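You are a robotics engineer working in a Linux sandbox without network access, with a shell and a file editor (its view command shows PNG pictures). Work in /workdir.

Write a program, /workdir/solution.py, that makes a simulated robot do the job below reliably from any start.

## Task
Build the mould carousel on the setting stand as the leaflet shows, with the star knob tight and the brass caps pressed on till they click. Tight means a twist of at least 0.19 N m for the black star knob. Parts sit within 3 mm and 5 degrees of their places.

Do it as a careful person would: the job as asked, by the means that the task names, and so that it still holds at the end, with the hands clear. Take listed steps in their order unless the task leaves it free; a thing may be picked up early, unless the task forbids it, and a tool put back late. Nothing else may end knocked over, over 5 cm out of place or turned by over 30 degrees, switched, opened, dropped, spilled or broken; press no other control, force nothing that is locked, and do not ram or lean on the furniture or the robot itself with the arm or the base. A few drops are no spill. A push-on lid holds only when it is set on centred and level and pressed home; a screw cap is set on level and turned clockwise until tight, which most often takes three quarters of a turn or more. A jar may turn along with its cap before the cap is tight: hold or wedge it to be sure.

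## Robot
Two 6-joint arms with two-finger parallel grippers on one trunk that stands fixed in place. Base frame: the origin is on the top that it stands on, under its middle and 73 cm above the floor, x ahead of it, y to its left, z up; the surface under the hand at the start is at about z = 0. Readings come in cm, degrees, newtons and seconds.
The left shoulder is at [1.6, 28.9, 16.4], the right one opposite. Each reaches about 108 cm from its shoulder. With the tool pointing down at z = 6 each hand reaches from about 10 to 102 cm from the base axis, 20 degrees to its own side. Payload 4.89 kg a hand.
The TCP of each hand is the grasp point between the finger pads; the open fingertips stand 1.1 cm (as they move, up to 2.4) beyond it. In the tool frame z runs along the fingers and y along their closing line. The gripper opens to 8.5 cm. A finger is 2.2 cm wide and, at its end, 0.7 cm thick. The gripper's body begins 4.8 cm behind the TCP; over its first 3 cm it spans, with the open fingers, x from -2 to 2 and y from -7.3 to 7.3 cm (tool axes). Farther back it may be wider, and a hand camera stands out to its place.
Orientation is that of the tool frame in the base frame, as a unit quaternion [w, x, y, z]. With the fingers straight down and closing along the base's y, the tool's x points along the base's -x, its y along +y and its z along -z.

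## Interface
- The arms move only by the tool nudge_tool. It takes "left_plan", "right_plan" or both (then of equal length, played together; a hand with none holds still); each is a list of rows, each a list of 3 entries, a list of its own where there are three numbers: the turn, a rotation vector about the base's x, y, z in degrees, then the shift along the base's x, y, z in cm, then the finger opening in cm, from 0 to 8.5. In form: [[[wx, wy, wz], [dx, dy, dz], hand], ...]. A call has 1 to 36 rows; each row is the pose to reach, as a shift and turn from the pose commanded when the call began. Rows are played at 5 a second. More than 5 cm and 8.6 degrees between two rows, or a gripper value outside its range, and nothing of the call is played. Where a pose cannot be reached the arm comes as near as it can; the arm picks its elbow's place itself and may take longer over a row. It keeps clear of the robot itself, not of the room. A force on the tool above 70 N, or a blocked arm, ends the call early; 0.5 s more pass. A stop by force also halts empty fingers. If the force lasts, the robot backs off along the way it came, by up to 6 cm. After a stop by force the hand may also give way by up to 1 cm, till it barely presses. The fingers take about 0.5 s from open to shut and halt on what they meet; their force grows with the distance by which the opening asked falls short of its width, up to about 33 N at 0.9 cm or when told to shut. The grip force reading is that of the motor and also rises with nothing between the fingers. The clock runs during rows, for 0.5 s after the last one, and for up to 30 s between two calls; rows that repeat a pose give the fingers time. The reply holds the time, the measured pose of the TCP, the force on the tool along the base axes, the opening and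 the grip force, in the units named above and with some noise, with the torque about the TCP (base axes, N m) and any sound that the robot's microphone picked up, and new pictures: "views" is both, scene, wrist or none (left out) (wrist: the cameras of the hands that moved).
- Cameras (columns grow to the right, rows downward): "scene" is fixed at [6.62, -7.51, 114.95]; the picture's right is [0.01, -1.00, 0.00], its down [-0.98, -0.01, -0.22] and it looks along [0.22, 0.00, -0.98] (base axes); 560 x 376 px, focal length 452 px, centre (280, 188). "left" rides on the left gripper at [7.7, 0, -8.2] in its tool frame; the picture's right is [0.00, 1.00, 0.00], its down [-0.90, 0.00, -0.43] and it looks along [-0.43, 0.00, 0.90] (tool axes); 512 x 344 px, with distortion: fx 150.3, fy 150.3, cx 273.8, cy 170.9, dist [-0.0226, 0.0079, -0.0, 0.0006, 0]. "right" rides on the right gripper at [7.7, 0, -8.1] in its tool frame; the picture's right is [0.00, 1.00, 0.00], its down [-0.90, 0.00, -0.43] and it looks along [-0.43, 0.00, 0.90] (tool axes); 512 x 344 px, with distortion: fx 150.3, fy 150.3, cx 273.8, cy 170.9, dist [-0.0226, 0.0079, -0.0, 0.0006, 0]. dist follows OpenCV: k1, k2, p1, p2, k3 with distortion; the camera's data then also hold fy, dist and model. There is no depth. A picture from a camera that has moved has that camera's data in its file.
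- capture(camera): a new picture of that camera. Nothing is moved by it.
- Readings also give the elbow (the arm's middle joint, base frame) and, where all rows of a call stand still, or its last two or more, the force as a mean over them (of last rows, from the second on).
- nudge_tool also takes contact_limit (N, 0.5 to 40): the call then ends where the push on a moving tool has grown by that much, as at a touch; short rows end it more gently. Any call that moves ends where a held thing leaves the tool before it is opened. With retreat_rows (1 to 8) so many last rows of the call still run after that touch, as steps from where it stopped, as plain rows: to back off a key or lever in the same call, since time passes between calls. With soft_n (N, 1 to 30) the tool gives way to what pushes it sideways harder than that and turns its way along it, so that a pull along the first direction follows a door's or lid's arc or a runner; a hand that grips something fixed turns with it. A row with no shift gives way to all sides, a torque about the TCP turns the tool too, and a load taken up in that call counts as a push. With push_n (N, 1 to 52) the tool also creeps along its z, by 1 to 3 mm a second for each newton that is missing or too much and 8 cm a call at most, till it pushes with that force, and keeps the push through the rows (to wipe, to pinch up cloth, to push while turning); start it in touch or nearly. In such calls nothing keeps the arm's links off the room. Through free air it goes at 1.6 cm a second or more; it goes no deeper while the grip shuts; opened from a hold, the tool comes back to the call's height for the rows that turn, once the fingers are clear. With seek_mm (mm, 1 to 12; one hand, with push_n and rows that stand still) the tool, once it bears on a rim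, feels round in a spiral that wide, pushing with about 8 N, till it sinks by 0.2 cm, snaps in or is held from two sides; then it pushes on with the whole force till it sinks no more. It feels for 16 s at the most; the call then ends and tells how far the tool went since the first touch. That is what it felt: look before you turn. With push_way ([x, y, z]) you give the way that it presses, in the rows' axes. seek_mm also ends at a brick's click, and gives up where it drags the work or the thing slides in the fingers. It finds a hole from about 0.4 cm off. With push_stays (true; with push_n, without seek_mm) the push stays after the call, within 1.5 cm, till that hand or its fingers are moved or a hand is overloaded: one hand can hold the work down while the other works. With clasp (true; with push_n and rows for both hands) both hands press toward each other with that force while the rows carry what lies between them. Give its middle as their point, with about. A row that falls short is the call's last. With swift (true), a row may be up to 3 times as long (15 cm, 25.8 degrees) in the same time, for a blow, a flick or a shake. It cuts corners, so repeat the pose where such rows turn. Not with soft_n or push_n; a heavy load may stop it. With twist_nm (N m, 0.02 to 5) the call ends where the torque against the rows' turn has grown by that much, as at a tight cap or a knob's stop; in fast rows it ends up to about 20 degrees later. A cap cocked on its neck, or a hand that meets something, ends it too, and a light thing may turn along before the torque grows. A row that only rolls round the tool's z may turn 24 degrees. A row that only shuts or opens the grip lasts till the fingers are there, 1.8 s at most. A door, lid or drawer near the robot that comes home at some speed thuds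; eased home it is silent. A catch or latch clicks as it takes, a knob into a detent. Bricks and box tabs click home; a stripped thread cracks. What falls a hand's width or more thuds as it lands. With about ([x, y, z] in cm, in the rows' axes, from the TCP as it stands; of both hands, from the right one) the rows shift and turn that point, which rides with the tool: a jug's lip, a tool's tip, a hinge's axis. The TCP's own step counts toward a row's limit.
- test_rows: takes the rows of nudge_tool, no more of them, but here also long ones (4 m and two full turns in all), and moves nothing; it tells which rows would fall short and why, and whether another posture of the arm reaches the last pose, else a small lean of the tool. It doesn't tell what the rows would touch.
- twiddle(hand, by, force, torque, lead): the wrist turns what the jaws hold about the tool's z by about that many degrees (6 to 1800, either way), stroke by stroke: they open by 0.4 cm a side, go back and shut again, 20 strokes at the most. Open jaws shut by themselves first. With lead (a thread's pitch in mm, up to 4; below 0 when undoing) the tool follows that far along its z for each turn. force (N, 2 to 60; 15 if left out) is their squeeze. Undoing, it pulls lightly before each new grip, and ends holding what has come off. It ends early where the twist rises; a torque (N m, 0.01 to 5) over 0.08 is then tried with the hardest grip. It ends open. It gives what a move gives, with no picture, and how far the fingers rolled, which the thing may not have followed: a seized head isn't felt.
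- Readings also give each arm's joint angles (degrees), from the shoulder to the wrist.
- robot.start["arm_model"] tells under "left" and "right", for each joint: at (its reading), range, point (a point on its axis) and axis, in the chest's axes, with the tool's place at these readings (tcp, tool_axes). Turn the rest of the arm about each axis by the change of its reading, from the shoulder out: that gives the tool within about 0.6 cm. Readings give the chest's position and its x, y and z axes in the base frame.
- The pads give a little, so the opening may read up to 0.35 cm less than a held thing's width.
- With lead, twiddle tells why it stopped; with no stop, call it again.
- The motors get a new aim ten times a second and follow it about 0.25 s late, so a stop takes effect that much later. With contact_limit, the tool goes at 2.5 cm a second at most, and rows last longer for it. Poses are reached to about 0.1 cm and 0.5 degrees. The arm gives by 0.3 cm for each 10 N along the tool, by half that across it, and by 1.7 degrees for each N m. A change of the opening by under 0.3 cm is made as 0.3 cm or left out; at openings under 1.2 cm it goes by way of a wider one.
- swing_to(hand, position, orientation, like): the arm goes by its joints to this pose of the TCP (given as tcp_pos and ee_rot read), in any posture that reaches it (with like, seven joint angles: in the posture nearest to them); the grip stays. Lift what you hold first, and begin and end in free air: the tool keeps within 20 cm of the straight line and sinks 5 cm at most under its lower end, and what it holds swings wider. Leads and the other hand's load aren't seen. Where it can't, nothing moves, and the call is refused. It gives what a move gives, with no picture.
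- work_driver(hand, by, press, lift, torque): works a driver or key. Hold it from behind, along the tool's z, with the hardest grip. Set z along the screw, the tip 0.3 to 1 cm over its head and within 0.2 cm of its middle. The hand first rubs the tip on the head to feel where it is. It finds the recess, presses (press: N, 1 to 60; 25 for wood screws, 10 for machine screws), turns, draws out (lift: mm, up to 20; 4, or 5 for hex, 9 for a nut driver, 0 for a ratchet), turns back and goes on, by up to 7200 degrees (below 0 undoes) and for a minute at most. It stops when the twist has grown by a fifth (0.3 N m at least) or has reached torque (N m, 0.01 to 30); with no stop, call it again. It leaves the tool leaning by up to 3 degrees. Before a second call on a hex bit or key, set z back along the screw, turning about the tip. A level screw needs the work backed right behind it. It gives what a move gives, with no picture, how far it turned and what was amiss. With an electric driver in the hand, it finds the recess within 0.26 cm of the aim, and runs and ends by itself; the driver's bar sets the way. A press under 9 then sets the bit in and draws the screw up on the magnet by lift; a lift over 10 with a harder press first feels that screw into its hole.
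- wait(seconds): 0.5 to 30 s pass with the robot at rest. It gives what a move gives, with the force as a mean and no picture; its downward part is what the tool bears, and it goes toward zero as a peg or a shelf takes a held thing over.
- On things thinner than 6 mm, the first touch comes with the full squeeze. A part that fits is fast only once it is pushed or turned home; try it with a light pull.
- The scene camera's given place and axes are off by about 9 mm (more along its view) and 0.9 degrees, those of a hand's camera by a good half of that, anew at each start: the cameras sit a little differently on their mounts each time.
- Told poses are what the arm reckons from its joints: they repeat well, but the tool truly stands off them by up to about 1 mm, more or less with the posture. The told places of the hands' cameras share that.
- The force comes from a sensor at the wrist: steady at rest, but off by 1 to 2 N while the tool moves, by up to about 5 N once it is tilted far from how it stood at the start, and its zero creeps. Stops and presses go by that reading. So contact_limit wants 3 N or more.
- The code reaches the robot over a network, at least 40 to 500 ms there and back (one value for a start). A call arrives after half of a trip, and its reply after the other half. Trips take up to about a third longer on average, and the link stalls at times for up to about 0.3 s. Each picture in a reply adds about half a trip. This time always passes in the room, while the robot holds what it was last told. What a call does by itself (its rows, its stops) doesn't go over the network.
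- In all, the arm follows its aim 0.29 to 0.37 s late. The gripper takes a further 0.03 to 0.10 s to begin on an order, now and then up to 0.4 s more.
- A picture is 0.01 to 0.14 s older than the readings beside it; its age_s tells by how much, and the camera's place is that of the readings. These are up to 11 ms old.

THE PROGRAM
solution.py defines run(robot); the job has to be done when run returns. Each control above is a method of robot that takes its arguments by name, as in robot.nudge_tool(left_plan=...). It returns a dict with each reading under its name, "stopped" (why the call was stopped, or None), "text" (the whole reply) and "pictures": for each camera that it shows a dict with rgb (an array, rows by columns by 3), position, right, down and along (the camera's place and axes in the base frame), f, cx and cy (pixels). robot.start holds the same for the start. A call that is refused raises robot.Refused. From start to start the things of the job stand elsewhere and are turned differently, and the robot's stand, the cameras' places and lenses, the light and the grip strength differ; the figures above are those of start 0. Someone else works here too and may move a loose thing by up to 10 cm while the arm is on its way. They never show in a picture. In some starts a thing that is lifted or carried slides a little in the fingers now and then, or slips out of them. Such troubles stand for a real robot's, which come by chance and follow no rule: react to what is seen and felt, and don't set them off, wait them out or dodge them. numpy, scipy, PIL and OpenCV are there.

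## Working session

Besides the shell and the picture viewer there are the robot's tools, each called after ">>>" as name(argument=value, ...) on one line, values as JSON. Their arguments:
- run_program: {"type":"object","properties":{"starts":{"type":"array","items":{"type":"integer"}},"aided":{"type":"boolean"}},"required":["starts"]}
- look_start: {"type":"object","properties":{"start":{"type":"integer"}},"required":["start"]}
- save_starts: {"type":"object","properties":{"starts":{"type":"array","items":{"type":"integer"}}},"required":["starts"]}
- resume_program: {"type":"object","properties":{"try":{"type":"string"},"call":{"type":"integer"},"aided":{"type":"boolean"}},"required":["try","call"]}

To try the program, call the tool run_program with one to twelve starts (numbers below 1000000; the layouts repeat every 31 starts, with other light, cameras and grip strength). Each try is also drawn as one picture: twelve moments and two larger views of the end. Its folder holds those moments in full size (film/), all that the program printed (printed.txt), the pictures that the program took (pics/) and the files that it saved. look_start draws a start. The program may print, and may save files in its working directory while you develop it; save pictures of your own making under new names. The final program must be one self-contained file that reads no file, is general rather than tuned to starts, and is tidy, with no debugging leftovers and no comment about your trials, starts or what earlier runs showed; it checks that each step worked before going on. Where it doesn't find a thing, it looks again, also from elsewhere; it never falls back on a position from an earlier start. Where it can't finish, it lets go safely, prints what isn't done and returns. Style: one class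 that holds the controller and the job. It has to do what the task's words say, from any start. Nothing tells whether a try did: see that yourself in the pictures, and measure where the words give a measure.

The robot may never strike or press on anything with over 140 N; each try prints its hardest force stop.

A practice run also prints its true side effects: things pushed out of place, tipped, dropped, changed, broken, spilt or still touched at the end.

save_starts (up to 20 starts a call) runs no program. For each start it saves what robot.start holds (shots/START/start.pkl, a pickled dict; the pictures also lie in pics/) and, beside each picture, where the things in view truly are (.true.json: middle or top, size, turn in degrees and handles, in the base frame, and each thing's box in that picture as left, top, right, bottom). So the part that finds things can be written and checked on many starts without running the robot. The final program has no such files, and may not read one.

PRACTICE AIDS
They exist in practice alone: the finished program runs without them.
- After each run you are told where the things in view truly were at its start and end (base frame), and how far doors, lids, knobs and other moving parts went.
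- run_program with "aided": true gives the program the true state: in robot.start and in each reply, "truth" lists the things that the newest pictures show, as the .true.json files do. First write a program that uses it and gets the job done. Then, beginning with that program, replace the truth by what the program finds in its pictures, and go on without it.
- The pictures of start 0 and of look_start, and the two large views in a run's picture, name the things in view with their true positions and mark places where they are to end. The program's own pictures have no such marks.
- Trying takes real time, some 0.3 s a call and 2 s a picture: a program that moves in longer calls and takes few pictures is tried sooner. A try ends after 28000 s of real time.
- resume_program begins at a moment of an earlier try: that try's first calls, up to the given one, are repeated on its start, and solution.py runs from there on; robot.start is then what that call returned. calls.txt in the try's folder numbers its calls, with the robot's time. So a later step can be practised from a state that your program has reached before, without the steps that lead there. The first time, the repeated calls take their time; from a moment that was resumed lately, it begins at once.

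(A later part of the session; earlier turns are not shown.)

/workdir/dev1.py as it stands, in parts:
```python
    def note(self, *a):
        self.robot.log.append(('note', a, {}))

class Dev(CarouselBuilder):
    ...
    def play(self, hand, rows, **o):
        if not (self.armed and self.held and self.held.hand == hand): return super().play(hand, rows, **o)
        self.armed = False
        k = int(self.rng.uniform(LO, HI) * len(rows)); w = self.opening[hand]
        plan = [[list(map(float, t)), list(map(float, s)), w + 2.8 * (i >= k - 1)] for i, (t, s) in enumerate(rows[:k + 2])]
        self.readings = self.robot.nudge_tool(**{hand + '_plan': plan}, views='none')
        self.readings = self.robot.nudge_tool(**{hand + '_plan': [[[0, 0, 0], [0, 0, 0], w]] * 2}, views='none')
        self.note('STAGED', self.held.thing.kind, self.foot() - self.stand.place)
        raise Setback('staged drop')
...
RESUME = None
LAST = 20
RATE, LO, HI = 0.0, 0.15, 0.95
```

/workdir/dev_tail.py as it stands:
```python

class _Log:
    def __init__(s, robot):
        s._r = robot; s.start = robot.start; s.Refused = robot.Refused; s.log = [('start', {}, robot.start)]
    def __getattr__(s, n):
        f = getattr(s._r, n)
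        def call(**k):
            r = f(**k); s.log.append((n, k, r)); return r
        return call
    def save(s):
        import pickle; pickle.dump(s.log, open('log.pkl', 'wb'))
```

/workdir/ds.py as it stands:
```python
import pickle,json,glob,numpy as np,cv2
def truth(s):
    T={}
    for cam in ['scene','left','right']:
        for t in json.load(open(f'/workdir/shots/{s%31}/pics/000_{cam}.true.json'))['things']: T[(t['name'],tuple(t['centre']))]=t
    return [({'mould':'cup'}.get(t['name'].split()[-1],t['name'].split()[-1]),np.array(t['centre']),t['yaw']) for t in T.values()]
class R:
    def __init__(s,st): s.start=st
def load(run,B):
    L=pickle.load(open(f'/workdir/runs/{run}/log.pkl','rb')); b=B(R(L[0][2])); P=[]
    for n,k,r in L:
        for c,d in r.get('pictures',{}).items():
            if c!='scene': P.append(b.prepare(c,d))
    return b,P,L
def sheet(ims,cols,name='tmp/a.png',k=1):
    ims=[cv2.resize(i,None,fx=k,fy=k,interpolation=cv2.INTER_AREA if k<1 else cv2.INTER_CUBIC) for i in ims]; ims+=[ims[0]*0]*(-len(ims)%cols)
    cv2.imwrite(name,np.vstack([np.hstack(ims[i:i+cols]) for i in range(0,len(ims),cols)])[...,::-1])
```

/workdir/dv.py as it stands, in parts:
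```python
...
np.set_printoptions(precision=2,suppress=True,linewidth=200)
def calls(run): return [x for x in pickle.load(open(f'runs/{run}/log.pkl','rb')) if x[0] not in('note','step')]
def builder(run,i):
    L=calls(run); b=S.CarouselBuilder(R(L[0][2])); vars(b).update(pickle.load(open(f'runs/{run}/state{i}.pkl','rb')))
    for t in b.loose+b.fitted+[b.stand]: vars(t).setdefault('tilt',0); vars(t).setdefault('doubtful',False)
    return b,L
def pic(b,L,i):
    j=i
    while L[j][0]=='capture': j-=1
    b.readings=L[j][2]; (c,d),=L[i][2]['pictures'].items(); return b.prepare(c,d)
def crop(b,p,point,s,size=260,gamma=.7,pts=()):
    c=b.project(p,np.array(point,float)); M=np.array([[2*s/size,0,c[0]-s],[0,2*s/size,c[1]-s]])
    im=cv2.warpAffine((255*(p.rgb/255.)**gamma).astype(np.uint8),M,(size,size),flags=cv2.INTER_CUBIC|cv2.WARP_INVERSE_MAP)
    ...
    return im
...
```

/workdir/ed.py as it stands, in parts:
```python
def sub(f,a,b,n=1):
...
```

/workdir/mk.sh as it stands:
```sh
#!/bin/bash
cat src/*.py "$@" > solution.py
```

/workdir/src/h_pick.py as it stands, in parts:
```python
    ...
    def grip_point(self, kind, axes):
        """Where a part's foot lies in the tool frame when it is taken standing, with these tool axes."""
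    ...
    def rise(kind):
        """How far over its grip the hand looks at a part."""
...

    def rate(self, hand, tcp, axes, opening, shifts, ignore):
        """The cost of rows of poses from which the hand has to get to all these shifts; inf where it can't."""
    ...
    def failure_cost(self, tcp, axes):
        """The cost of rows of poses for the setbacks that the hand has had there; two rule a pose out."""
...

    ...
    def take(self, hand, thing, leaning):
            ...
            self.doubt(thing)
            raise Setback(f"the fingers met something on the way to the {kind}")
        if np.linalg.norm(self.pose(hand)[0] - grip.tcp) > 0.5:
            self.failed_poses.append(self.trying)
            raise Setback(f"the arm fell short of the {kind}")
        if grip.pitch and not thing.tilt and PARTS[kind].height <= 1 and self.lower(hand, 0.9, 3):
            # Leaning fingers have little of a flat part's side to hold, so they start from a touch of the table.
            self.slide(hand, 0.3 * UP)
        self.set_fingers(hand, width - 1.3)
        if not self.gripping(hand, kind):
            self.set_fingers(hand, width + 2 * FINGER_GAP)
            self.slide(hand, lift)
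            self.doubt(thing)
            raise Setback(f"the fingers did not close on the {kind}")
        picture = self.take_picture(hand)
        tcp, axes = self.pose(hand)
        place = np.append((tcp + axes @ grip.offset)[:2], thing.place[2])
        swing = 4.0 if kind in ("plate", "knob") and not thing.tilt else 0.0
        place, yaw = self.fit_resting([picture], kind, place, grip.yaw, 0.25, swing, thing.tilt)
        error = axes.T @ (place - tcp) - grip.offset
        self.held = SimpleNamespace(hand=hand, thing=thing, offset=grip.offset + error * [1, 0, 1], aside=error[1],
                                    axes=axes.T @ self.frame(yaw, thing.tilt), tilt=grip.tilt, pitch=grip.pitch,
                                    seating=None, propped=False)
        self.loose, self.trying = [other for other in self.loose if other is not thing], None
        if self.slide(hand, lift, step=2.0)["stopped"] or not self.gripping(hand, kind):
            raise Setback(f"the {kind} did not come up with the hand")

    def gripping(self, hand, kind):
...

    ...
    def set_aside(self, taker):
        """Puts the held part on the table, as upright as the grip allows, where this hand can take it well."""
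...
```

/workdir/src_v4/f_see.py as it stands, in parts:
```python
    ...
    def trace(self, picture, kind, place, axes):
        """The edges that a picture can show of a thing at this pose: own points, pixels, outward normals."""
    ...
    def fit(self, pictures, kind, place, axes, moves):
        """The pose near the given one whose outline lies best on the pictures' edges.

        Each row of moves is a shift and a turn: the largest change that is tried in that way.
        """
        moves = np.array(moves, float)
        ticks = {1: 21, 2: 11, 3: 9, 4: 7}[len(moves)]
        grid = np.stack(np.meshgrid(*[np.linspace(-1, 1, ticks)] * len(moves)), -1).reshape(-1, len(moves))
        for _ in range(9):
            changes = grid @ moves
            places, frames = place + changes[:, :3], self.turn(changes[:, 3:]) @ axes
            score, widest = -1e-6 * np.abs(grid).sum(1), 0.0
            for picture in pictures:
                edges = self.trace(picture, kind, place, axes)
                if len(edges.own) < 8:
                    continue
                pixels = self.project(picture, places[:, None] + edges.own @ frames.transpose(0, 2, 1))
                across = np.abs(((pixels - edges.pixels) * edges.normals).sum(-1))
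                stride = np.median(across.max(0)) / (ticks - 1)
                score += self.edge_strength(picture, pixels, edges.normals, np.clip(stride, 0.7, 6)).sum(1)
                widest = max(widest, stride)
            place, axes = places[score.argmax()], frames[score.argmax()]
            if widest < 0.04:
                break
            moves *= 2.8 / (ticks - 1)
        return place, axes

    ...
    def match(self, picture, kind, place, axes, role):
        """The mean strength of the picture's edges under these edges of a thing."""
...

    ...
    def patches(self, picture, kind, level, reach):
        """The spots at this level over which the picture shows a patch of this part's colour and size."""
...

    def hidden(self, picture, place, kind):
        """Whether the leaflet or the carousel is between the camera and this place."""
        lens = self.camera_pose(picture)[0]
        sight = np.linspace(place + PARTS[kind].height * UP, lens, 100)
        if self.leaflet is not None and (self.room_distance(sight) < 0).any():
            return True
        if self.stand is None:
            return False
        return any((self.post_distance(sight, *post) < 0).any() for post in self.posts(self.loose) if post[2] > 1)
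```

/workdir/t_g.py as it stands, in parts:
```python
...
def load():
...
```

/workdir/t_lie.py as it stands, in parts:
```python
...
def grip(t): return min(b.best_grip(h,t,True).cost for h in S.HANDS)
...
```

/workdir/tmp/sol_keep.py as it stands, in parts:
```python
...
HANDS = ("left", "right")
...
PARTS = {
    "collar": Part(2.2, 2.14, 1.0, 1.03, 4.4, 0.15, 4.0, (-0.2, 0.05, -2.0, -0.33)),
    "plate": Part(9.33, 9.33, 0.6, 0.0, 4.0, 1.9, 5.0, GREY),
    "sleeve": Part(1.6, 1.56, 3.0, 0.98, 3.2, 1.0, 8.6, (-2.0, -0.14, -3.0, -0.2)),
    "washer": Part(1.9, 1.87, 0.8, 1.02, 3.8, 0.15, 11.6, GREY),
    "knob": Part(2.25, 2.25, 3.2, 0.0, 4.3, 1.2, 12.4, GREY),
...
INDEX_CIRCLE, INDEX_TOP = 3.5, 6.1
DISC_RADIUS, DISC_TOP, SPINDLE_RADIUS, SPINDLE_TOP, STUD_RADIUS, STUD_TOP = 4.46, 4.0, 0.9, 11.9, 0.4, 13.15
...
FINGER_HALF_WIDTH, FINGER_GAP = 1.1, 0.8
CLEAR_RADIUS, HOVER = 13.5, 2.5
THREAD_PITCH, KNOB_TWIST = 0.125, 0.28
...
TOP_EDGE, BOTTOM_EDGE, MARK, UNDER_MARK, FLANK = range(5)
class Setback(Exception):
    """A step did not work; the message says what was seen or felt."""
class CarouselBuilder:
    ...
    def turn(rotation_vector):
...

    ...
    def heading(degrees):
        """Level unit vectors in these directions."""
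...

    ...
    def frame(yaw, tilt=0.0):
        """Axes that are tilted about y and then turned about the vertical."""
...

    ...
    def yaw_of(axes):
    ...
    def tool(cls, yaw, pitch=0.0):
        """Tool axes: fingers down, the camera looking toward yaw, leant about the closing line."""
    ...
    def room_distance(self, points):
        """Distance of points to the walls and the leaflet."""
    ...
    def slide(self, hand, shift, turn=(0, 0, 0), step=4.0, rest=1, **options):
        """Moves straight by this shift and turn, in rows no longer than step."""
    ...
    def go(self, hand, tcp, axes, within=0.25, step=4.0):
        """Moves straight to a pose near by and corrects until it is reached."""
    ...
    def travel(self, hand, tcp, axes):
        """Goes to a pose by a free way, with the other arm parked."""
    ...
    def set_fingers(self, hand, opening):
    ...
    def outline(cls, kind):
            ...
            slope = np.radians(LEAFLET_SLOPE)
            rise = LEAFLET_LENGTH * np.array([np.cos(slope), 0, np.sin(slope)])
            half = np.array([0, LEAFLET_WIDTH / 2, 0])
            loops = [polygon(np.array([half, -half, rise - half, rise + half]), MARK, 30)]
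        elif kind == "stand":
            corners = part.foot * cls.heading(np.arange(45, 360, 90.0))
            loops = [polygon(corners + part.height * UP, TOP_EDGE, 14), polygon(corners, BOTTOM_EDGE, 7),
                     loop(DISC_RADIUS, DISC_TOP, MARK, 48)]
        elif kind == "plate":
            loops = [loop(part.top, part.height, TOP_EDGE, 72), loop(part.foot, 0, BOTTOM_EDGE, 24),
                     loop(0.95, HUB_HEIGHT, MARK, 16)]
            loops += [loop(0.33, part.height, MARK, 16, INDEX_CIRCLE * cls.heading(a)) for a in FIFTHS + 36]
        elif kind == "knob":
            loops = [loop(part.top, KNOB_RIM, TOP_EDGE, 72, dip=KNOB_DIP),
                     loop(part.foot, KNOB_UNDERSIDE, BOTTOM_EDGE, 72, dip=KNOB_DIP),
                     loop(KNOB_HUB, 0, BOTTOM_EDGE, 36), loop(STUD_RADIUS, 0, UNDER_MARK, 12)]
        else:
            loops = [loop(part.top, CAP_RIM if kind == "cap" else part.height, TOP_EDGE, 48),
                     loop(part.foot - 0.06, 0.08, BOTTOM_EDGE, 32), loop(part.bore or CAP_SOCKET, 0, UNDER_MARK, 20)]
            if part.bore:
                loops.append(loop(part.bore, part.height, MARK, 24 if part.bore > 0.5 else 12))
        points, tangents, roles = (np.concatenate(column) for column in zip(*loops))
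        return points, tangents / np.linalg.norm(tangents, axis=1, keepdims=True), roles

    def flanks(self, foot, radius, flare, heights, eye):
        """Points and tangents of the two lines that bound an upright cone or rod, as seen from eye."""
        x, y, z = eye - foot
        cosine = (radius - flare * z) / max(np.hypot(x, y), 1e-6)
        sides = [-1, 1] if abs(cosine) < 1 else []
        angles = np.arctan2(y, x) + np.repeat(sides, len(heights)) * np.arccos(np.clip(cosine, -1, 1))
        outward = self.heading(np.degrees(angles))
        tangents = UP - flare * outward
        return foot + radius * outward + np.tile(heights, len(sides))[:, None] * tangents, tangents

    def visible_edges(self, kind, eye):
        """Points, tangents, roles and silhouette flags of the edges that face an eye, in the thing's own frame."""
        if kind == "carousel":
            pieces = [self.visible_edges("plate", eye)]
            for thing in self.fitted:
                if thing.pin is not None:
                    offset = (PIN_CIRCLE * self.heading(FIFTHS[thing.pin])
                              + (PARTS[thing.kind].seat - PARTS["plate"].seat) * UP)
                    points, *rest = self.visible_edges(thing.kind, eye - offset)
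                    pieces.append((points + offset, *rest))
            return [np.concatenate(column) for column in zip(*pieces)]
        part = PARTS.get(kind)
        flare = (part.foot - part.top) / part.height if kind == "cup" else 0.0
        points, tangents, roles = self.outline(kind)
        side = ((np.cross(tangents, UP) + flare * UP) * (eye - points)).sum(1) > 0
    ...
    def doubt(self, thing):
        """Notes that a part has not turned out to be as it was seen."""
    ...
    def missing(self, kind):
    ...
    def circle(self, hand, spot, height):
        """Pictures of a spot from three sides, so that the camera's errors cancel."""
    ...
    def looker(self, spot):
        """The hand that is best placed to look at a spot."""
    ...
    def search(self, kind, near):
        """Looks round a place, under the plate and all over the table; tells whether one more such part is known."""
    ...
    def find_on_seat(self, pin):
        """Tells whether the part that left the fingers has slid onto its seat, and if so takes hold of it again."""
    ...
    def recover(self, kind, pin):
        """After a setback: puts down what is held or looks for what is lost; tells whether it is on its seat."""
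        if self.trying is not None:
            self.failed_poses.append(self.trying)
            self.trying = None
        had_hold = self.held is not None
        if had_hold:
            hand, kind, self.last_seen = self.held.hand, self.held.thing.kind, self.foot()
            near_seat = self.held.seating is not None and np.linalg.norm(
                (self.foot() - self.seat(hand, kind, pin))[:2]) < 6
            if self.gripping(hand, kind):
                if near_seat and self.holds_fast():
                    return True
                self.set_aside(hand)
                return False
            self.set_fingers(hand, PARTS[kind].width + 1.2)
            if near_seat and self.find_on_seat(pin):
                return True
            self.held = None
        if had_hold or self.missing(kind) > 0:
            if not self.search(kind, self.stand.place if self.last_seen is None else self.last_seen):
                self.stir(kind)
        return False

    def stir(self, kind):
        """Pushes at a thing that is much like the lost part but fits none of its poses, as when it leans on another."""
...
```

>>> resume_program(try="043_start150", call=159)

```text
start 150: the program ran to its end; ended at 456 s after 32 calls; force stops 0; side effects: none; picture: runs/049_start150/film.png
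truly, at the start (base frame, cm): bronze thrust collar middle [44.2, 8.9, 0.5], turned 138.0 degrees; carousel plate middle [37.0, 26.7, 3.5], turned 4.0 degrees; red spacer sleeve middle [52.2, 32.4, 1.5], turned -109.0 degrees; clamp washer middle [58.8, 32.8, 0.4], turned -141.0 degrees; blue seat ring middle [37.5, -21.2, 0.5], turned -132.0 degrees; nylon cup mould middle [44.4, -47.1, 2.3], turned -46.0 degrees; blue seat ring middle [48.5, -20.9, 0.5], turned 56.0 degrees; nylon cup mould middle [27.0, 7.0, 2.3], turned -94.0 degrees; blue seat ring middle [32.6, -37.3, 0.5], turned 46.0 degrees; nylon cup mould middle [27.7, -17.1, 2.3], turned 63.0 degrees; blue seat ring middle [19.1, -44.1, 0.5], turned -49.0 degrees; nylon cup mould middle [42.4, -34.4, 2.3], turned 139.0 degrees; blue seat ring middle [33.1, -47.0, 0.5], turned 137.0 degrees; nylon cup mould middle [13.5, -23.4, 2.3], turned -139.0 degrees; brass mould cap middle [35.2, -9.4, 0.7], turned 44.0 degrees; brass mould cap middle [46.7, -14.0, 0.7], turned -107.0 degrees
truly, at the end (base frame, cm): carousel plate middle [35.7, -1.0, 8.5], turned -17.0 degrees; red spacer sleeve middle [35.8, -1.0, 10.1], turned -117.0 degrees; clamp washer middle [35.7, -1.0, 12.0], turned -134.0 degrees; blue seat ring middle [37.5, -21.2, 0.5], turned -132.0 degrees; nylon cup mould middle [44.4, -47.1, 2.3], turned -46.0 degrees; blue seat ring middle [48.5, -20.9, 0.5], turned 56.0 degrees; nylon cup mould middle [23.1, 12.1, 2.3], turned -79.0 degrees; blue seat ring middle [32.6, -37.3, 0.5], turned 46.0 degrees; nylon cup mould middle [27.7, -17.1, 2.3], turned 63.0 degrees; blue seat ring middle [19.1, -44.1, 0.5], turned -49.0 degrees; nylon cup mould middle [42.4, -34.4, 2.3], turned 139.0 degrees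; blue seat ring middle [33.1, -47.0, 0.5], turned 137.0 degrees; nylon cup mould middle [13.5, -23.4, 2.3], turned -139.0 degrees; brass mould cap middle [14.0, -9.0, 0.7], turned 54.0 degrees; brass mould cap middle [16.9, -2.9, 0.7], turned 119.0 degrees; brass mould cap middle [58.5, -35.2, 0.7], turned 64.0 degrees
The carousel is built: the knob is tight and all five caps are pressed on.
```

```bash
cd /workdir && python3 lg.py 049_start150 a 0:16 | cut -c1-170
```

```text
  s 3 ('washer', None) 0
1 396s r nudg 13 {} [58.77 32.79  6.75] [ 0.3  0.1 -0.1] [0.01 0.05 0.02] 5.35 
3 398s r nudg 2 {} [58.58 32.69  6.89] [ 0.6  0.  -0.3] [0.02 0.09 0.02] 5.41 
4 399s r nudg 2 {} [58.61 32.74  6.76] [ 0.3  0.  -0.3] [0.01 0.05 0.01] 5.35 
5 404s r nudg 20 {'contact_limit': 5} [58.64 32.72  2.66] [ 0.  -0.3 -0.2] [0.06 0.01 0.02] 5.35 
6 407s r nudg 12 {'contact_limit': 3} [58.63 32.71  1.96] [0.3 0.  0.4] [-0.01  0.05  0.02] 5.41  10 : the force on the tool changed 
7 408s r nudg 2 {} [58.64 32.71  2.27] [ 0.2  0.  -0.9] [0.02 0.02 0.01] 5.41 
8 410s r nudg 2 {} [58.64 32.71  2.27] [ 0.2 -0.2 -0.3] [0.03 0.02 0.01] 3.76 
10 412s r nudg 4 {} [58.63 32.68  6.4 ] [-0.2 -0.4 -1.2] [ 0.08 -0.04  0.01] 3.76 
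11 414s r nudg 7 {} [47.03 30.01  6.45] [ 0.3  0.  -0.7] [0.01 0.04 0.02] 3.76 
12 419s r nudg 20 {'contact_limit': 5} [47.   30.1   2.26] [0.3 0.2 2.7] [-0.01 -0.01  0.03] 3.76 
13 420s r nudg 2 {} [47.   30.11  2.18] [ 0.2 -0.6 -0.1] [0.09 0.03 0.03] 5.05 
14 422s r nudg 3 {} [47.   30.09  6.3 ] [ 0.   0.1 -0.2] [0.   0.01 0.  ] 5.05 
15 424s r nudg 4 {} [47.   30.06  6.64] [-0.7  0.9  0. ] [-0.14 -0.1  -0.01] 5.45 
```

```bash
cd /workdir && python3 sm.py 043_start148 043_start154 043_start146 | grep -v PRINT | cut -c1-400; cat > t_x.py <<'E'
from dv import *
ims=[]
for run,c in (('043_start148',154),('043_start154',126),('043_start146',None)):
    b,L=builder(run,1)
    if c is None:
        n=0
        for x in pickle.load(open(f'runs/{run}/log.pkl','rb')):
            if x[0] not in('note','step','start'): n+=1
            if x[0]=='note' and x[1][0]=='STAGED' and x[1][1]=='plate': c=n; break
    idx=[i for i in range(c,c+40) if L[i][0]=='capture'][:4]
    print(run,c,idx)
    row=[]
    for i in idx:
        p=pic(b,L,i); im=cv2.resize((255*(p.rgb/255.)**.7).astype(np.uint8),(448,301)); cv2.putText(im,str(i),(3,15),0,.5,(255,255,0)); row.append(im)
    ims.append(np.hstack(row))
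cv2.imwrite('tmp/v.png',np.vstack(ims)[...,::-1])
E
python3 t_x.py
```

```text
043_start146 step 20 calls 979 seeks 3 slips 
  step0: #55 STAGED collar r11 z9;
  step1: #120 STAGED plate r7 z15; #174 no loose plate;* #241 plate moved;** #310 shove 39,12,0; #372 no loose plate; #420 plate moved;
  step3: #483 STAGED washer r14 z16;
  step5: #613 STAGED ring r12 z13;
  step6: #646 STAGED ring r14 z14;
  step10: #757 STAGED cup r31 z10;
043_start148 step 1 calls 975 seeks 0 slips 
  step0: #54 STAGED collar r23 z6;
  step1: #154 STAGED plate r7 z16; #203 no loose plate;******* #505 no room to take plate; #558 no loose plate;*********
043_start154 step 1 calls 906 seeks 0 slips 
  step0: #45 STAGED collar r4 z15;
  step1: #126 STAGED plate r3 z16; #187 no loose plate;************* #727 plate moved; #733 no loose plate;***
043_start148 154 [157, 160, 162, 164]
043_start154 126 [135, 137, 140, 142]
043_start146 120 [123, 126, 128, 130]
```

View /workdir/tmp/v.png

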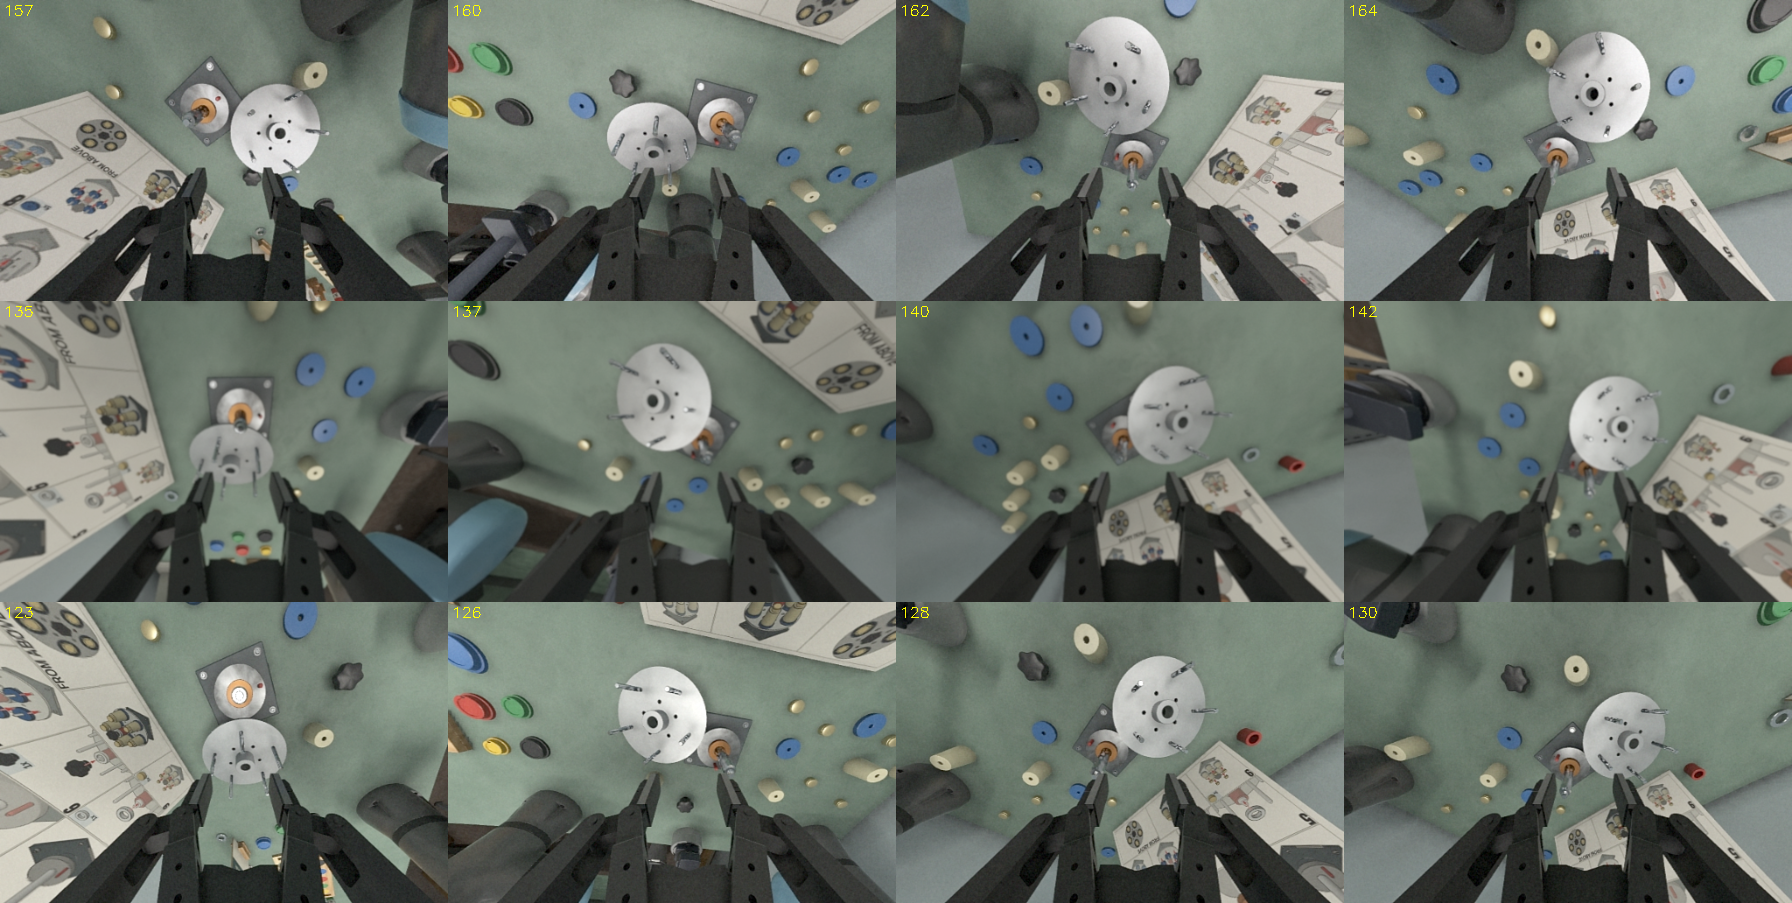

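```bash
cd /workdir && cat > t_pl2.py <<'E'
from dv import *
import time
UP=S.UP
def pose_plate(self,pictures,place,axes,rounds):
    free=np.array([[1,0,0,0,0,0],[0,1,0,0,0,0],[0,0,1,0,0,0],[0,0,0,7,0,0],[0,0,0,0,7,0]],float)
    for s in rounds:
        place,axes=self.fit(pictures,'plate',place,axes,s*free)
    for s in (36,):
        place,axes=self.fit(pictures,'plate',place,axes,[[0,0,0,*(s*axes[:,2])]])
    place,axes=self.fit(pictures,'plate',place,axes,.2*free)
    return place,axes
ims=[]
for run,idx in (('043_start148',[157,160,162]),('043_start154',[135,137,140]),('043_start146',[123,126,128])):
    b,L=builder(run,1); b.loose=[t for t in b.loose if t.kind!='plate']
    P=[pic(b,L,i) for i in idx]
    spots=np.vstack([b.patches(p,'plate',1.5,45) for p in P])
    print(run,b.stand.place,spots.tolist())
    best=None
    for s in spots:
        t=time.time(); place,axes=pose_plate(b,P,s,np.eye(3),(2.5,.8))
        sc=[[b.match(p,'plate',place,axes,r) for r in (S.TOP_EDGE,S.MARK,S.FLANK)] for p in P]
        print('  ',s,place,np.degrees(np.arccos(axes[2,2])).round(1),round(b.yaw_of(axes))%72,np.mean(sc,0),round(time.time()-t,1))
        if best is None or np.mean(sc)>best[0]: best=np.mean(sc),place,axes
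    ims.append(np.hstack([crop(b,p,best[1],90,size=400,pts=b.trace(p,'plate',*best[1:]).pixels) for p in P]))
cv2.imwrite('tmp/v.png',np.vstack(ims)[...,::-1])
E
sed -i 's/ticks = {1: 21, 2: 11, 3: 9, 4: 7}/ticks = {1: 21, 2: 11, 3: 9, 5: 5}/' src/f_see.py; grep -n "self.fit(" src/*.py | cut -c1-150; ./mk.sh dev1.py dev_tail.py; python3 t_pl2.py
```

```text
src/f_see.py:144:        place, axes = self.fit(pictures, kind, place, axes, moves)
src/f_see.py:285:                yaw = self.yaw_of(self.fit(pictures, kind, place, np.eye(3), [[0, 0, 0, 0, 0, 36]])[1])
src/h_pick.py:192:        found = self.fit([picture], kind, place - 0.5 * UP, axes @ self.held.axes, [[0, 0, 0.8, 0, 0, 0]])[0]
043_start148 [ 35.77 -40.95   0.  ] [[27.25, -29.73942801403507, 1.5], [64.75, -45.48942801403507, 1.5], [27.131436852974744, -27.77927025066336, 1.5], [5.25, -42.79573702028917, 1.5], [27.75, -28.295737020289167, 1.5], [59.25, -22.795737020289167, 1.5], [67.5, -23.045737020289167, 1.5]]
   [ 27.25 -29.74   1.5 ] [ 27.54 -28.84   2.26] 14.5 2 [0.64 0.78 0.55] 8.9
   [ 64.75 -45.49   1.5 ] [ 63.45 -47.5    0.28] 58.7 6 [0.4  0.   0.13] 2.3
   [ 27.13 -27.78   1.5 ] [ 27.55 -28.84   2.25] 14.4 2 [0.64 0.78 0.55] 7.8
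   [  5.25 -42.8    1.5 ] [  3.67 -42.07  -2.74] 27.0 68 [0.18 0.14 0.15] 5.4
   [ 27.75 -28.3    1.5 ] [ 27.55 -28.83   2.24] 14.4 2 [0.64 0.78 0.55] 7.6
   [ 59.25 -22.8    1.5 ] [ 59.57 -23.35   3.52] 16.6 2 [0.17 0.1  0.2 ] 3.0
   [ 67.5  -23.05   1.5 ] [ 67.62 -19.23  -1.85] 26.5 69 [0.28 0.07 0.2 ] 3.1
043_start154 [35.62 -0.99  0.  ] [[37.5, 8.585292970717973, 1.5], [61.0, 11.835292970717973, 1.5], [5.232356900142747, 37.98301973685869, 1.5], [37.23235690014275, 8.483019736858687, 1.5], [57.73235690014275, -15.516980263141313, 1.5], [37.25, 1.717762271566727, 1.5], [38.0, 8.467762271566727, 1.5], [60.0, -6.282237728433273, 1.5], [61.0, -14.282237728433273, 1.5]]
   [37.5   8.59  1.5 ] [37.64  8.96  2.57] 16.6 0 [0.49 0.55 0.48] 7.9
   [61.   11.84  1.5 ] [62.92 12.15  2.8 ] 49.1 60 [0.17 0.16 0.1 ] 4.2
   [ 5.23 37.98  1.5 ] [ 4.93 37.28  2.73] 14.1 2 [0.06 0.06 0.08] 2.5
   [37.23  8.48  1.5 ] [37.63  8.96  2.55] 16.5 0 [0.49 0.55 0.48] 7.8
   [ 57.73 -15.52   1.5 ] [ 58.89 -17.55   3.43] 43.0 56 [0.17 0.08 0.25] 2.4
   [37.25  1.72  1.5 ] [36.58  0.61 -3.88] 19.7 3 [0.16 0.25 0.21] 7.6
   [38.    8.47  1.5 ] [37.63  8.97  2.58] 16.7 71 [0.49 0.55 0.48] 7.8
   [60.   -6.28  1.5 ] [63.33 -2.8   0.56] 30.4 68 [0.2  0.34 0.29] 4.7
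   [ 61.   -14.28   1.5 ] [ 65.75 -19.47  -0.99] 53.4 3 [0.25 0.   0.23] 2.4
043_start146 [35.69 -1.04  0.  ] [[7.0, 42.272849509028404, 1.5], [39.0, 10.772849509028404, 1.5], [60.75, 7.022849509028404, 1.5], [62.0, -15.227150490971596, 1.5], [5.720642243573295, 40.64990441575392, 1.5], [8.720642243573295, 43.64990441575392, 1.5], [38.970642243573295, 11.399904415753923, 1.5], [39.25, 11.020201298599396, 1.5]]
   [ 7.   42.27  1.5 ] [ 1.57 47.73  3.52] 31.6 67 [0.24 0.   0.14] 1.8
   [39.   10.77  1.5 ] [38.8   9.6   1.96] 17.0 2 [0.3  0.19 0.29] 7.6
   [60.75  7.02  1.5 ] [63.5   3.86  2.42] 30.9 4 [0.26 0.2  0.24] 3.8
   [ 62.   -15.23   1.5 ] [ 63.15 -21.     0.21] 39.8 1 [0.25 0.25 0.37] 2.8
   [ 5.72 40.65  1.5 ] [ 5.7  44.54  3.57] 33.1 5 [0.19 0.12 0.18] 3.3
   [ 8.72 43.65  1.5 ] [ 2.35 48.15  3.62] 30.0 71 [0.21 0.15 0.14] 2.1
   [38.97 11.4   1.5 ] [38.7   9.76  2.05] 12.3 71 [0.29 0.2  0.27] 7.3
   [39.25 11.02  1.5 ] [38.84  9.84  1.84] 14.4 0 [0.28 0.21 0.27] 7.6
```

View /workdir/tmp/v.png

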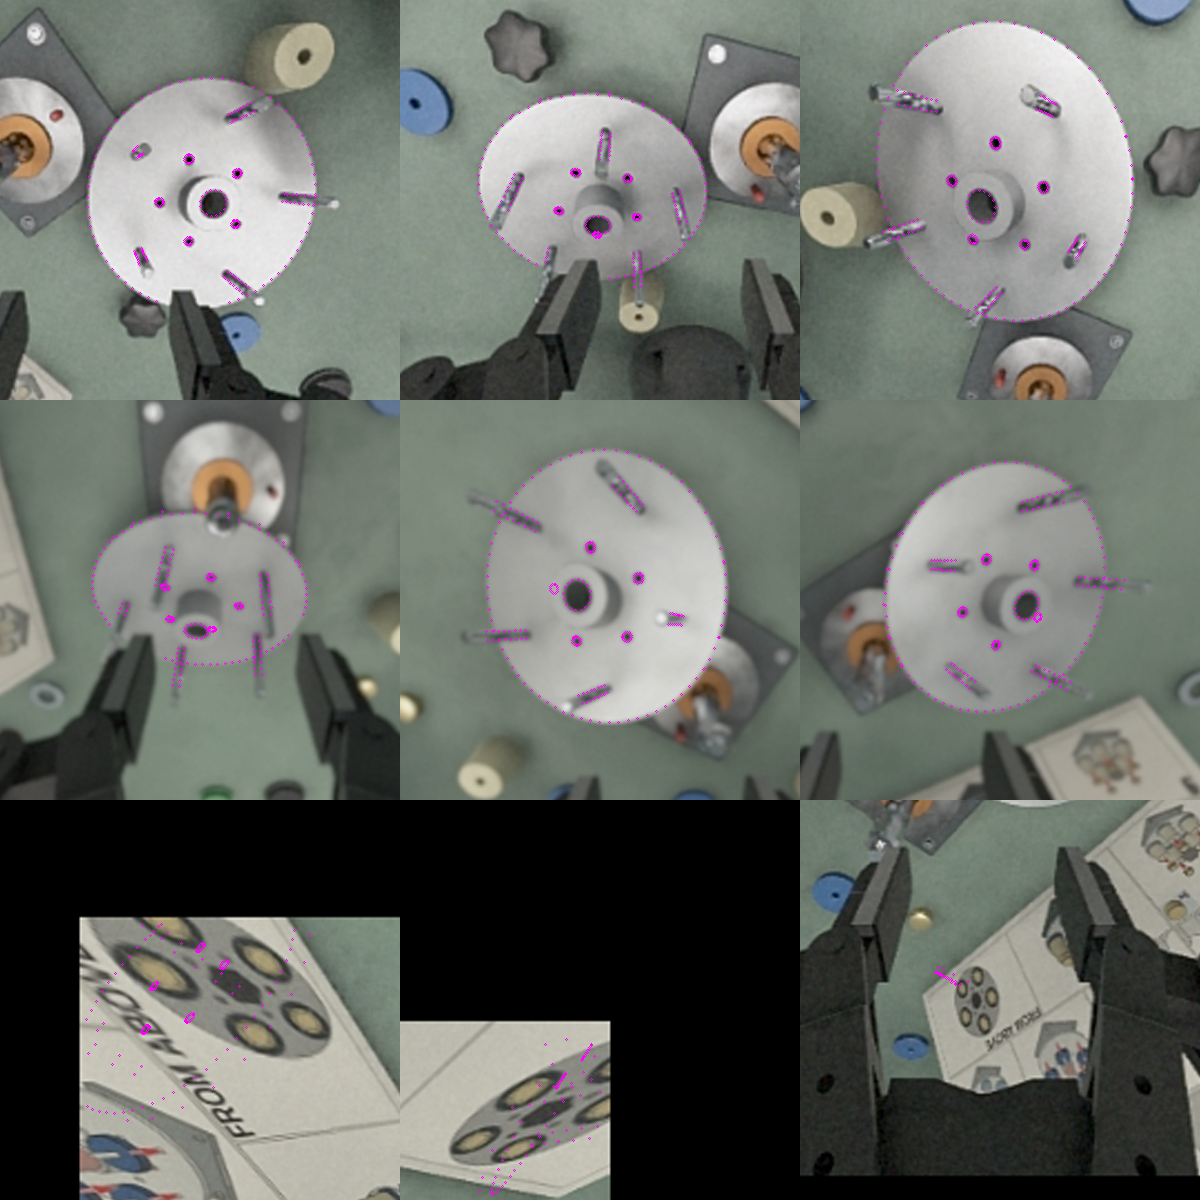

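```bash
cd /workdir && cat > tmp/p.py <<'E'
import sys; sys.path.insert(0,'/workdir')
from ed import *
s=open('/workdir/src/f_see.py').read()
new='''
    def leaning_plate(self, pictures):
        """Place and axes of a plate that lies face up on whatever it fell on, or None."""
        def strength(pose):
            return np.mean([self.match(picture, "plate", *pose, role)
                            for picture in pictures for role in (TOP_EDGE, MARK)])

        def refined(pose, moves):
            place, axes = self.fit(pictures, "plate", *pose, moves)
            return self.fit(pictures, "plate", place, axes, [[0, 0, 0, *36 * axes[:, 2]]])

        free, leans = np.diag([1, 1, 1, 7, 7, 0])[:5], [0 * UP, *14 * self.heading(np.arange(0, 360, 45.0))]
        poses = [refined((spot + (0.8 if lean.any() else -0.8) * UP, self.turn(lean)), 2.5 * free[:2])
                 for picture in pictures for spot in self.patches(picture, "plate", 1.5, 45)
                 if self.room_distance(spot) > 4 for lean in leans]
        if not poses:
            return None
        pose = refined(refined(max(poses, key=strength), free), 0.4 * free)
        return pose if strength(pose) > 0.38 else None

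    def hidden('''
assert s.count('\n    def hidden(')==1
open('/workdir/src/f_see.py','w').write(s.replace('\n    def hidden(',new))
E
python3 tmp/p.py; ./mk.sh dev1.py dev_tail.py; cat > t_pl2.py <<'E'
from dv import *
import time
ims=[]
for run,c in (('043_start148',154),('043_start154',126),('043_start146',120)):
  b,L=builder(run,1); b.loose=[t for t in b.loose if t.kind!='plate']
  caps=[i for i in range(c,c+60) if L[i][0]=='capture']
  for idx in (caps[:3],caps[3:6]):
    P=[pic(b,L,i) for i in idx]
    t=time.time(); r=b.leaning_plate(P)
    if r is None: print(run,idx,None); continue
    place,axes=r
    sc=[[b.match(p,'plate',place,axes,r) for r in (S.TOP_EDGE,S.MARK,S.FLANK)] for p in P]
    print(run,idx,place,axes[:,2],np.degrees(np.arccos(axes[2,2])).round(1),round(b.yaw_of(axes))%72,np.mean(sc,0),round(time.time()-t,1))
E
python3 t_pl2.py
```

```text
043_start148 [157, 160, 162] [ 27.55 -28.83   2.23] [-0.16 -0.19  0.97] 14.4 2 [0.64 0.78 0.55] 7.4
043_start148 [164, 167, 169] [ 27.5  -28.82   2.22] [-0.16 -0.18  0.97] 13.7 3 [0.52 0.46 0.42] 4.5
043_start154 [135, 137, 140] [37.64  8.96  2.59] [0.04 0.29 0.96] 16.8 0 [0.49 0.55 0.48] 8.0
043_start154 [142, 145, 148] [37.66  8.98  2.5 ] [0.03 0.27 0.96] 15.8 0 [0.44 0.43 0.4 ] 7.2
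043_start146 [123, 126, 128] [39.25 11.66  2.07] [0.05 0.21 0.98] 12.7 41 [0.64 0.78 0.6 ] 7.9
043_start146 [130, 132, 135] [39.26 11.65  2.05] [0.05 0.21 0.98] 12.5 41 [0.64 0.69 0.56] 4.6
```

```bash
cd /workdir && cat > tmp/p.py <<'E'
import sys; sys.path.insert(0,'/workdir')
from ed import *
sub('f_see','''        poses = [refined((spot + (0.8 if lean.any() else -0.8) * UP, self.turn(lean)), 2.5 * free[:2])
                 for picture in pictures for spot in self.patches(picture, "plate", 1.5, 45)
                 if self.room_distance(spot) > 4 for lean in leans]
        if not poses:
            return None
        pose = refined(refined(max(poses, key=strength), free), 0.4 * free)
        return pose if strength(pose) > 0.38 else None
''','''        starts = [(self.stand.place + z * UP, np.eye(3)) for z in (PARTS["plate"].seat, INDEX_TOP, SPINDLE_TOP)]
        starts += [(spot + (0.8 if lean.any() else -0.8) * UP, self.turn(lean))
                   for picture in pictures for level in (1.5, 5.0) for spot in self.patches(picture, "plate", level, 45)
                   if self.room_distance(spot) > 4 for lean in leans]
        poses = sorted((refined(start, 2.5 * free[:2]) for start in starts), key=strength)
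        pose = max((refined(refined(pose, free), 0.4 * free) for pose in poses[-3:]), key=strength)
        return pose if strength(pose) > 0.35 else None
''')
sub('f_see','def leaning_plate(self, pictures):','def find_dropped_plate(self, pictures):')
sub('h_pick','''        self.set_fingers(hand, width - 1.3)
        if not self.gripping(hand, kind):
            self.set_fingers(hand, width + 2 * FINGER_GAP)
            self.slide(hand, lift)
            self.doubt(thing)
            raise Setback(f"the fingers did not close on the {kind}")
        picture''','''        self.close_on(hand, thing, lift)
        picture''')
sub('h_pick','''        self.held = SimpleNamespace(hand=hand, thing=thing, offset=grip.offset + error * [1, 0, 1], aside=error[1],
                                    axes=axes.T @ self.frame(yaw, thing.tilt), tilt=grip.tilt, pitch=grip.pitch,
                                    seating=None, propped=False)
        self.loose, self.trying = [other for other in self.loose if other is not thing], None
        if self.slide(hand, lift, step=2.0)["stopped"] or not self.gripping(hand, kind):
            raise Setback(f"the {kind} did not come up with the hand")
''','''        self.lift(hand, thing, lift, offset=grip.offset + error * [1, 0, 1], aside=error[1],
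                  axes=axes.T @ self.frame(yaw, thing.tilt), tilt=grip.tilt, pitch=grip.pitch)

    def close_on(self, hand, thing, way_out):
        """Shuts the fingers on a part; where they miss it, they open again and the hand withdraws."""
        width = PARTS[thing.kind].width
        self.set_fingers(hand, width - 1.3)
        if not self.gripping(hand, thing.kind):
            self.set_fingers(hand, width + 2 * FINGER_GAP)
            self.slide(hand, way_out)
            self.doubt(thing)
            raise Setback(f"the fingers did not close on the {thing.kind}")

    def lift(self, hand, thing, way_out, **hold):
        """Notes how a part sits in the fingers and lifts it."""
        self.held = SimpleNamespace(hand=hand, thing=thing, seating=None, propped=False, **hold)
        self.loose, self.trying = [other for other in self.loose if other is not thing], None
        if self.slide(hand, way_out, step=2.0)["stopped"] or not self.gripping(hand, thing.kind):
            raise Setback(f"the {thing.kind} did not come up with the hand")
''')
sub('i_fit','''            if near_seat and self.find_on_seat(pin):
                return True
            self.held = None
        if had_hold or self.missing(kind) > 0:
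            if not self.search(kind, self.stand.place if self.last_seen is None else self.last_seen):
                self.stir(kind)
        return False
''','''            if kind == "plate":
                self.slide(hand, (OVER_PLATE - self.pose(hand)[0][2]) * UP, step=2.0)
            elif near_seat and self.find_on_seat(pin):
                return True
            self.held = None
        if had_hold or self.missing(kind) > 0:
            near = self.stand.place if self.last_seen is None else self.last_seen
            if not (kind == "plate" and self.retrieve_plate(near)) and not self.search(kind, near):
                self.stir(kind)
        return False

    def retrieve_plate(self, near):
        """Finds the plate, and lays it on the table if it rests on anything else; tells whether that has worked."""
        for _ in range(2):
            pictures = self.circle(self.looker(near), near, OVER_PLATE)
            pose = self.find_dropped_plate(pictures) if pictures else None
            if pose is None:
                return False
            near, own = pose
        flat = near[2] < 0.3
        self.note("plate", near, own[:, 2])
        plate = SimpleNamespace(kind="plate", place=near * [1, 1, not flat], yaw=self.yaw_of(own), tilt=0,
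                                distance=np.inf, votes=4 * flat, doubtful=False)
        self.loose = [thing for thing in self.loose if thing.kind != "plate"] + [plate]
        if flat:
            return True
        opening, offset = PARTS["plate"].width + 2 * FINGER_GAP, self.grip_point("plate", self.tool(0.0))
        axes, way_out = own @ self.tool(np.arange(0, 360, 36.0)), (self.rise("plate") + 1) * own[:, 2]
        tcp, shifts = near - axes @ offset, np.linspace(0, way_out, 4)
        costs = {hand: self.rate(hand, tcp, axes, opening, shifts, [plate]) + self.failure_cost(tcp, axes)
                 for hand in HANDS}
        hand = min(HANDS, key=lambda one: costs[one].min())
        if np.isinf(costs[hand].min()):
            return False
        tcp, axes = self.trying = tcp[costs[hand].argmin()], axes[costs[hand].argmin()]
        self.opening[hand] = opening
        self.travel(hand, tcp + way_out, axes)
        self.go(hand, tcp + way_out, axes, 0.1)
        if self.slide(hand, -way_out, step=0.4, contact_limit=5)["stopped"]:
            self.slide(hand, way_out)
            raise Setback("the fingers met something on the way to the plate")
        self.close_on(hand, plate, way_out)
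        plate.votes = 4
        self.lift(hand, plate, way_out, offset=offset, aside=0.0, axes=axes.T @ own, tilt=0, pitch=0)
        self.set_aside(hand)
        return True
''')
sub('a_head','CLEAR_RADIUS, HOVER = 13.5, 2.5','CLEAR_RADIUS, HOVER, OVER_PLATE = 13.5, 2.5, 23.0')
E
python3 tmp/p.py; ./mk.sh dev1.py dev_tail.py; sed -i 's/leaning_plate/find_dropped_plate/' t_pl2.py; python3 t_pl2.py; grep -n "lift" src/h_pick.py | head -40
```

```text
043_start148 [157, 160, 162] [ 27.55 -28.83   2.23] [-0.16 -0.19  0.97] 14.4 2 [0.64 0.78 0.55] 19.6
043_start148 [164, 167, 169] [ 27.52 -28.82   2.25] [-0.15 -0.19  0.97] 14.0 2 [0.52 0.46 0.42] 12.7
043_start154 [135, 137, 140] [37.64  8.96  2.59] [0.04 0.29 0.96] 16.8 0 [0.49 0.55 0.48] 20.7
043_start154 [142, 145, 148] [37.66  8.98  2.5 ] [0.03 0.27 0.96] 15.8 0 [0.44 0.43 0.4 ] 18.0
043_start146 [123, 126, 128] [39.26 11.65  2.06] [0.05 0.21 0.98] 12.7 41 [0.64 0.78 0.6 ] 21.7
043_start146 [130, 132, 135] [39.26 11.65  2.05] [0.05 0.21 0.98] 12.5 41 [0.64 0.69 0.56] 13.3
125:        """Looks at a part from close above, takes it and lifts it."""
126:        kind, width, lift, liked = thing.kind, PARTS[thing.kind].width, self.rise(thing.kind) * UP, None
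132:            over_it = np.linalg.norm(grip.tcp + lift - tcp) < 1.2 and np.abs(grip.axes - axes).max() < 0.1
137:            self.travel(hand, grip.tcp + lift, grip.axes)
147:        self.go(hand, grip.tcp + lift, grip.axes, 0.1)
149:            self.slide(hand, lift)
158:        self.close_on(hand, thing, lift)
165:        self.lift(hand, thing, lift, offset=grip.offset + error * [1, 0, 1], aside=error[1],
178:    def lift(self, hand, thing, way_out, **hold):
179:        """Notes how a part sits in the fingers and lifts it."""
208:    def let_go(self, lift):
214:        self.slide(hand, lift * UP, step=2.5)
252:        lift, rest = self.rise(kind), self.posture(kind, tilt)[0]
254:        self.travel(hand, tcp + lift * UP, axes)
262:            self.slide(hand, lift * UP)
264:        thing = self.let_go(lift)
```

```bash
cd /workdir && cat > tmp/p.py <<'E'
import sys; sys.path.insert(0,'/workdir')
from ed import *
sub('h_pick','''        self.lift(hand, thing, lift, offset=grip.offset + error * [1, 0, 1], aside=error[1],
                  axes=''','''        self.pick_up(hand, thing, lift, offset=grip.offset + error * [1, 0, 1], aside=error[1],
                     axes=''')
sub('h_pick','def lift(self','def pick_up(self')
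sub('i_fit','self.lift(hand, plate','self.pick_up(hand, plate')
E
python3 tmp/p.py; ./mk.sh dev1.py dev_tail.py; sed -i 's/^LAST = 20/LAST = 2/; s/^RATE, LO, HI = .*/RATE, LO, HI = 0, 0.4, 1.1/; s/self.due = self.rng.uniform() < RATE.*/self.due = kind == "plate"/; s/k = int(self.rng.uniform(LO, HI) \* len(rows))/k = min(int(self.rng.uniform(LO, HI) * len(rows)), len(rows))/' solution.py; python3 -m pyflakes solution.py 2>/dev/null | head
```

```text
(no output)
```

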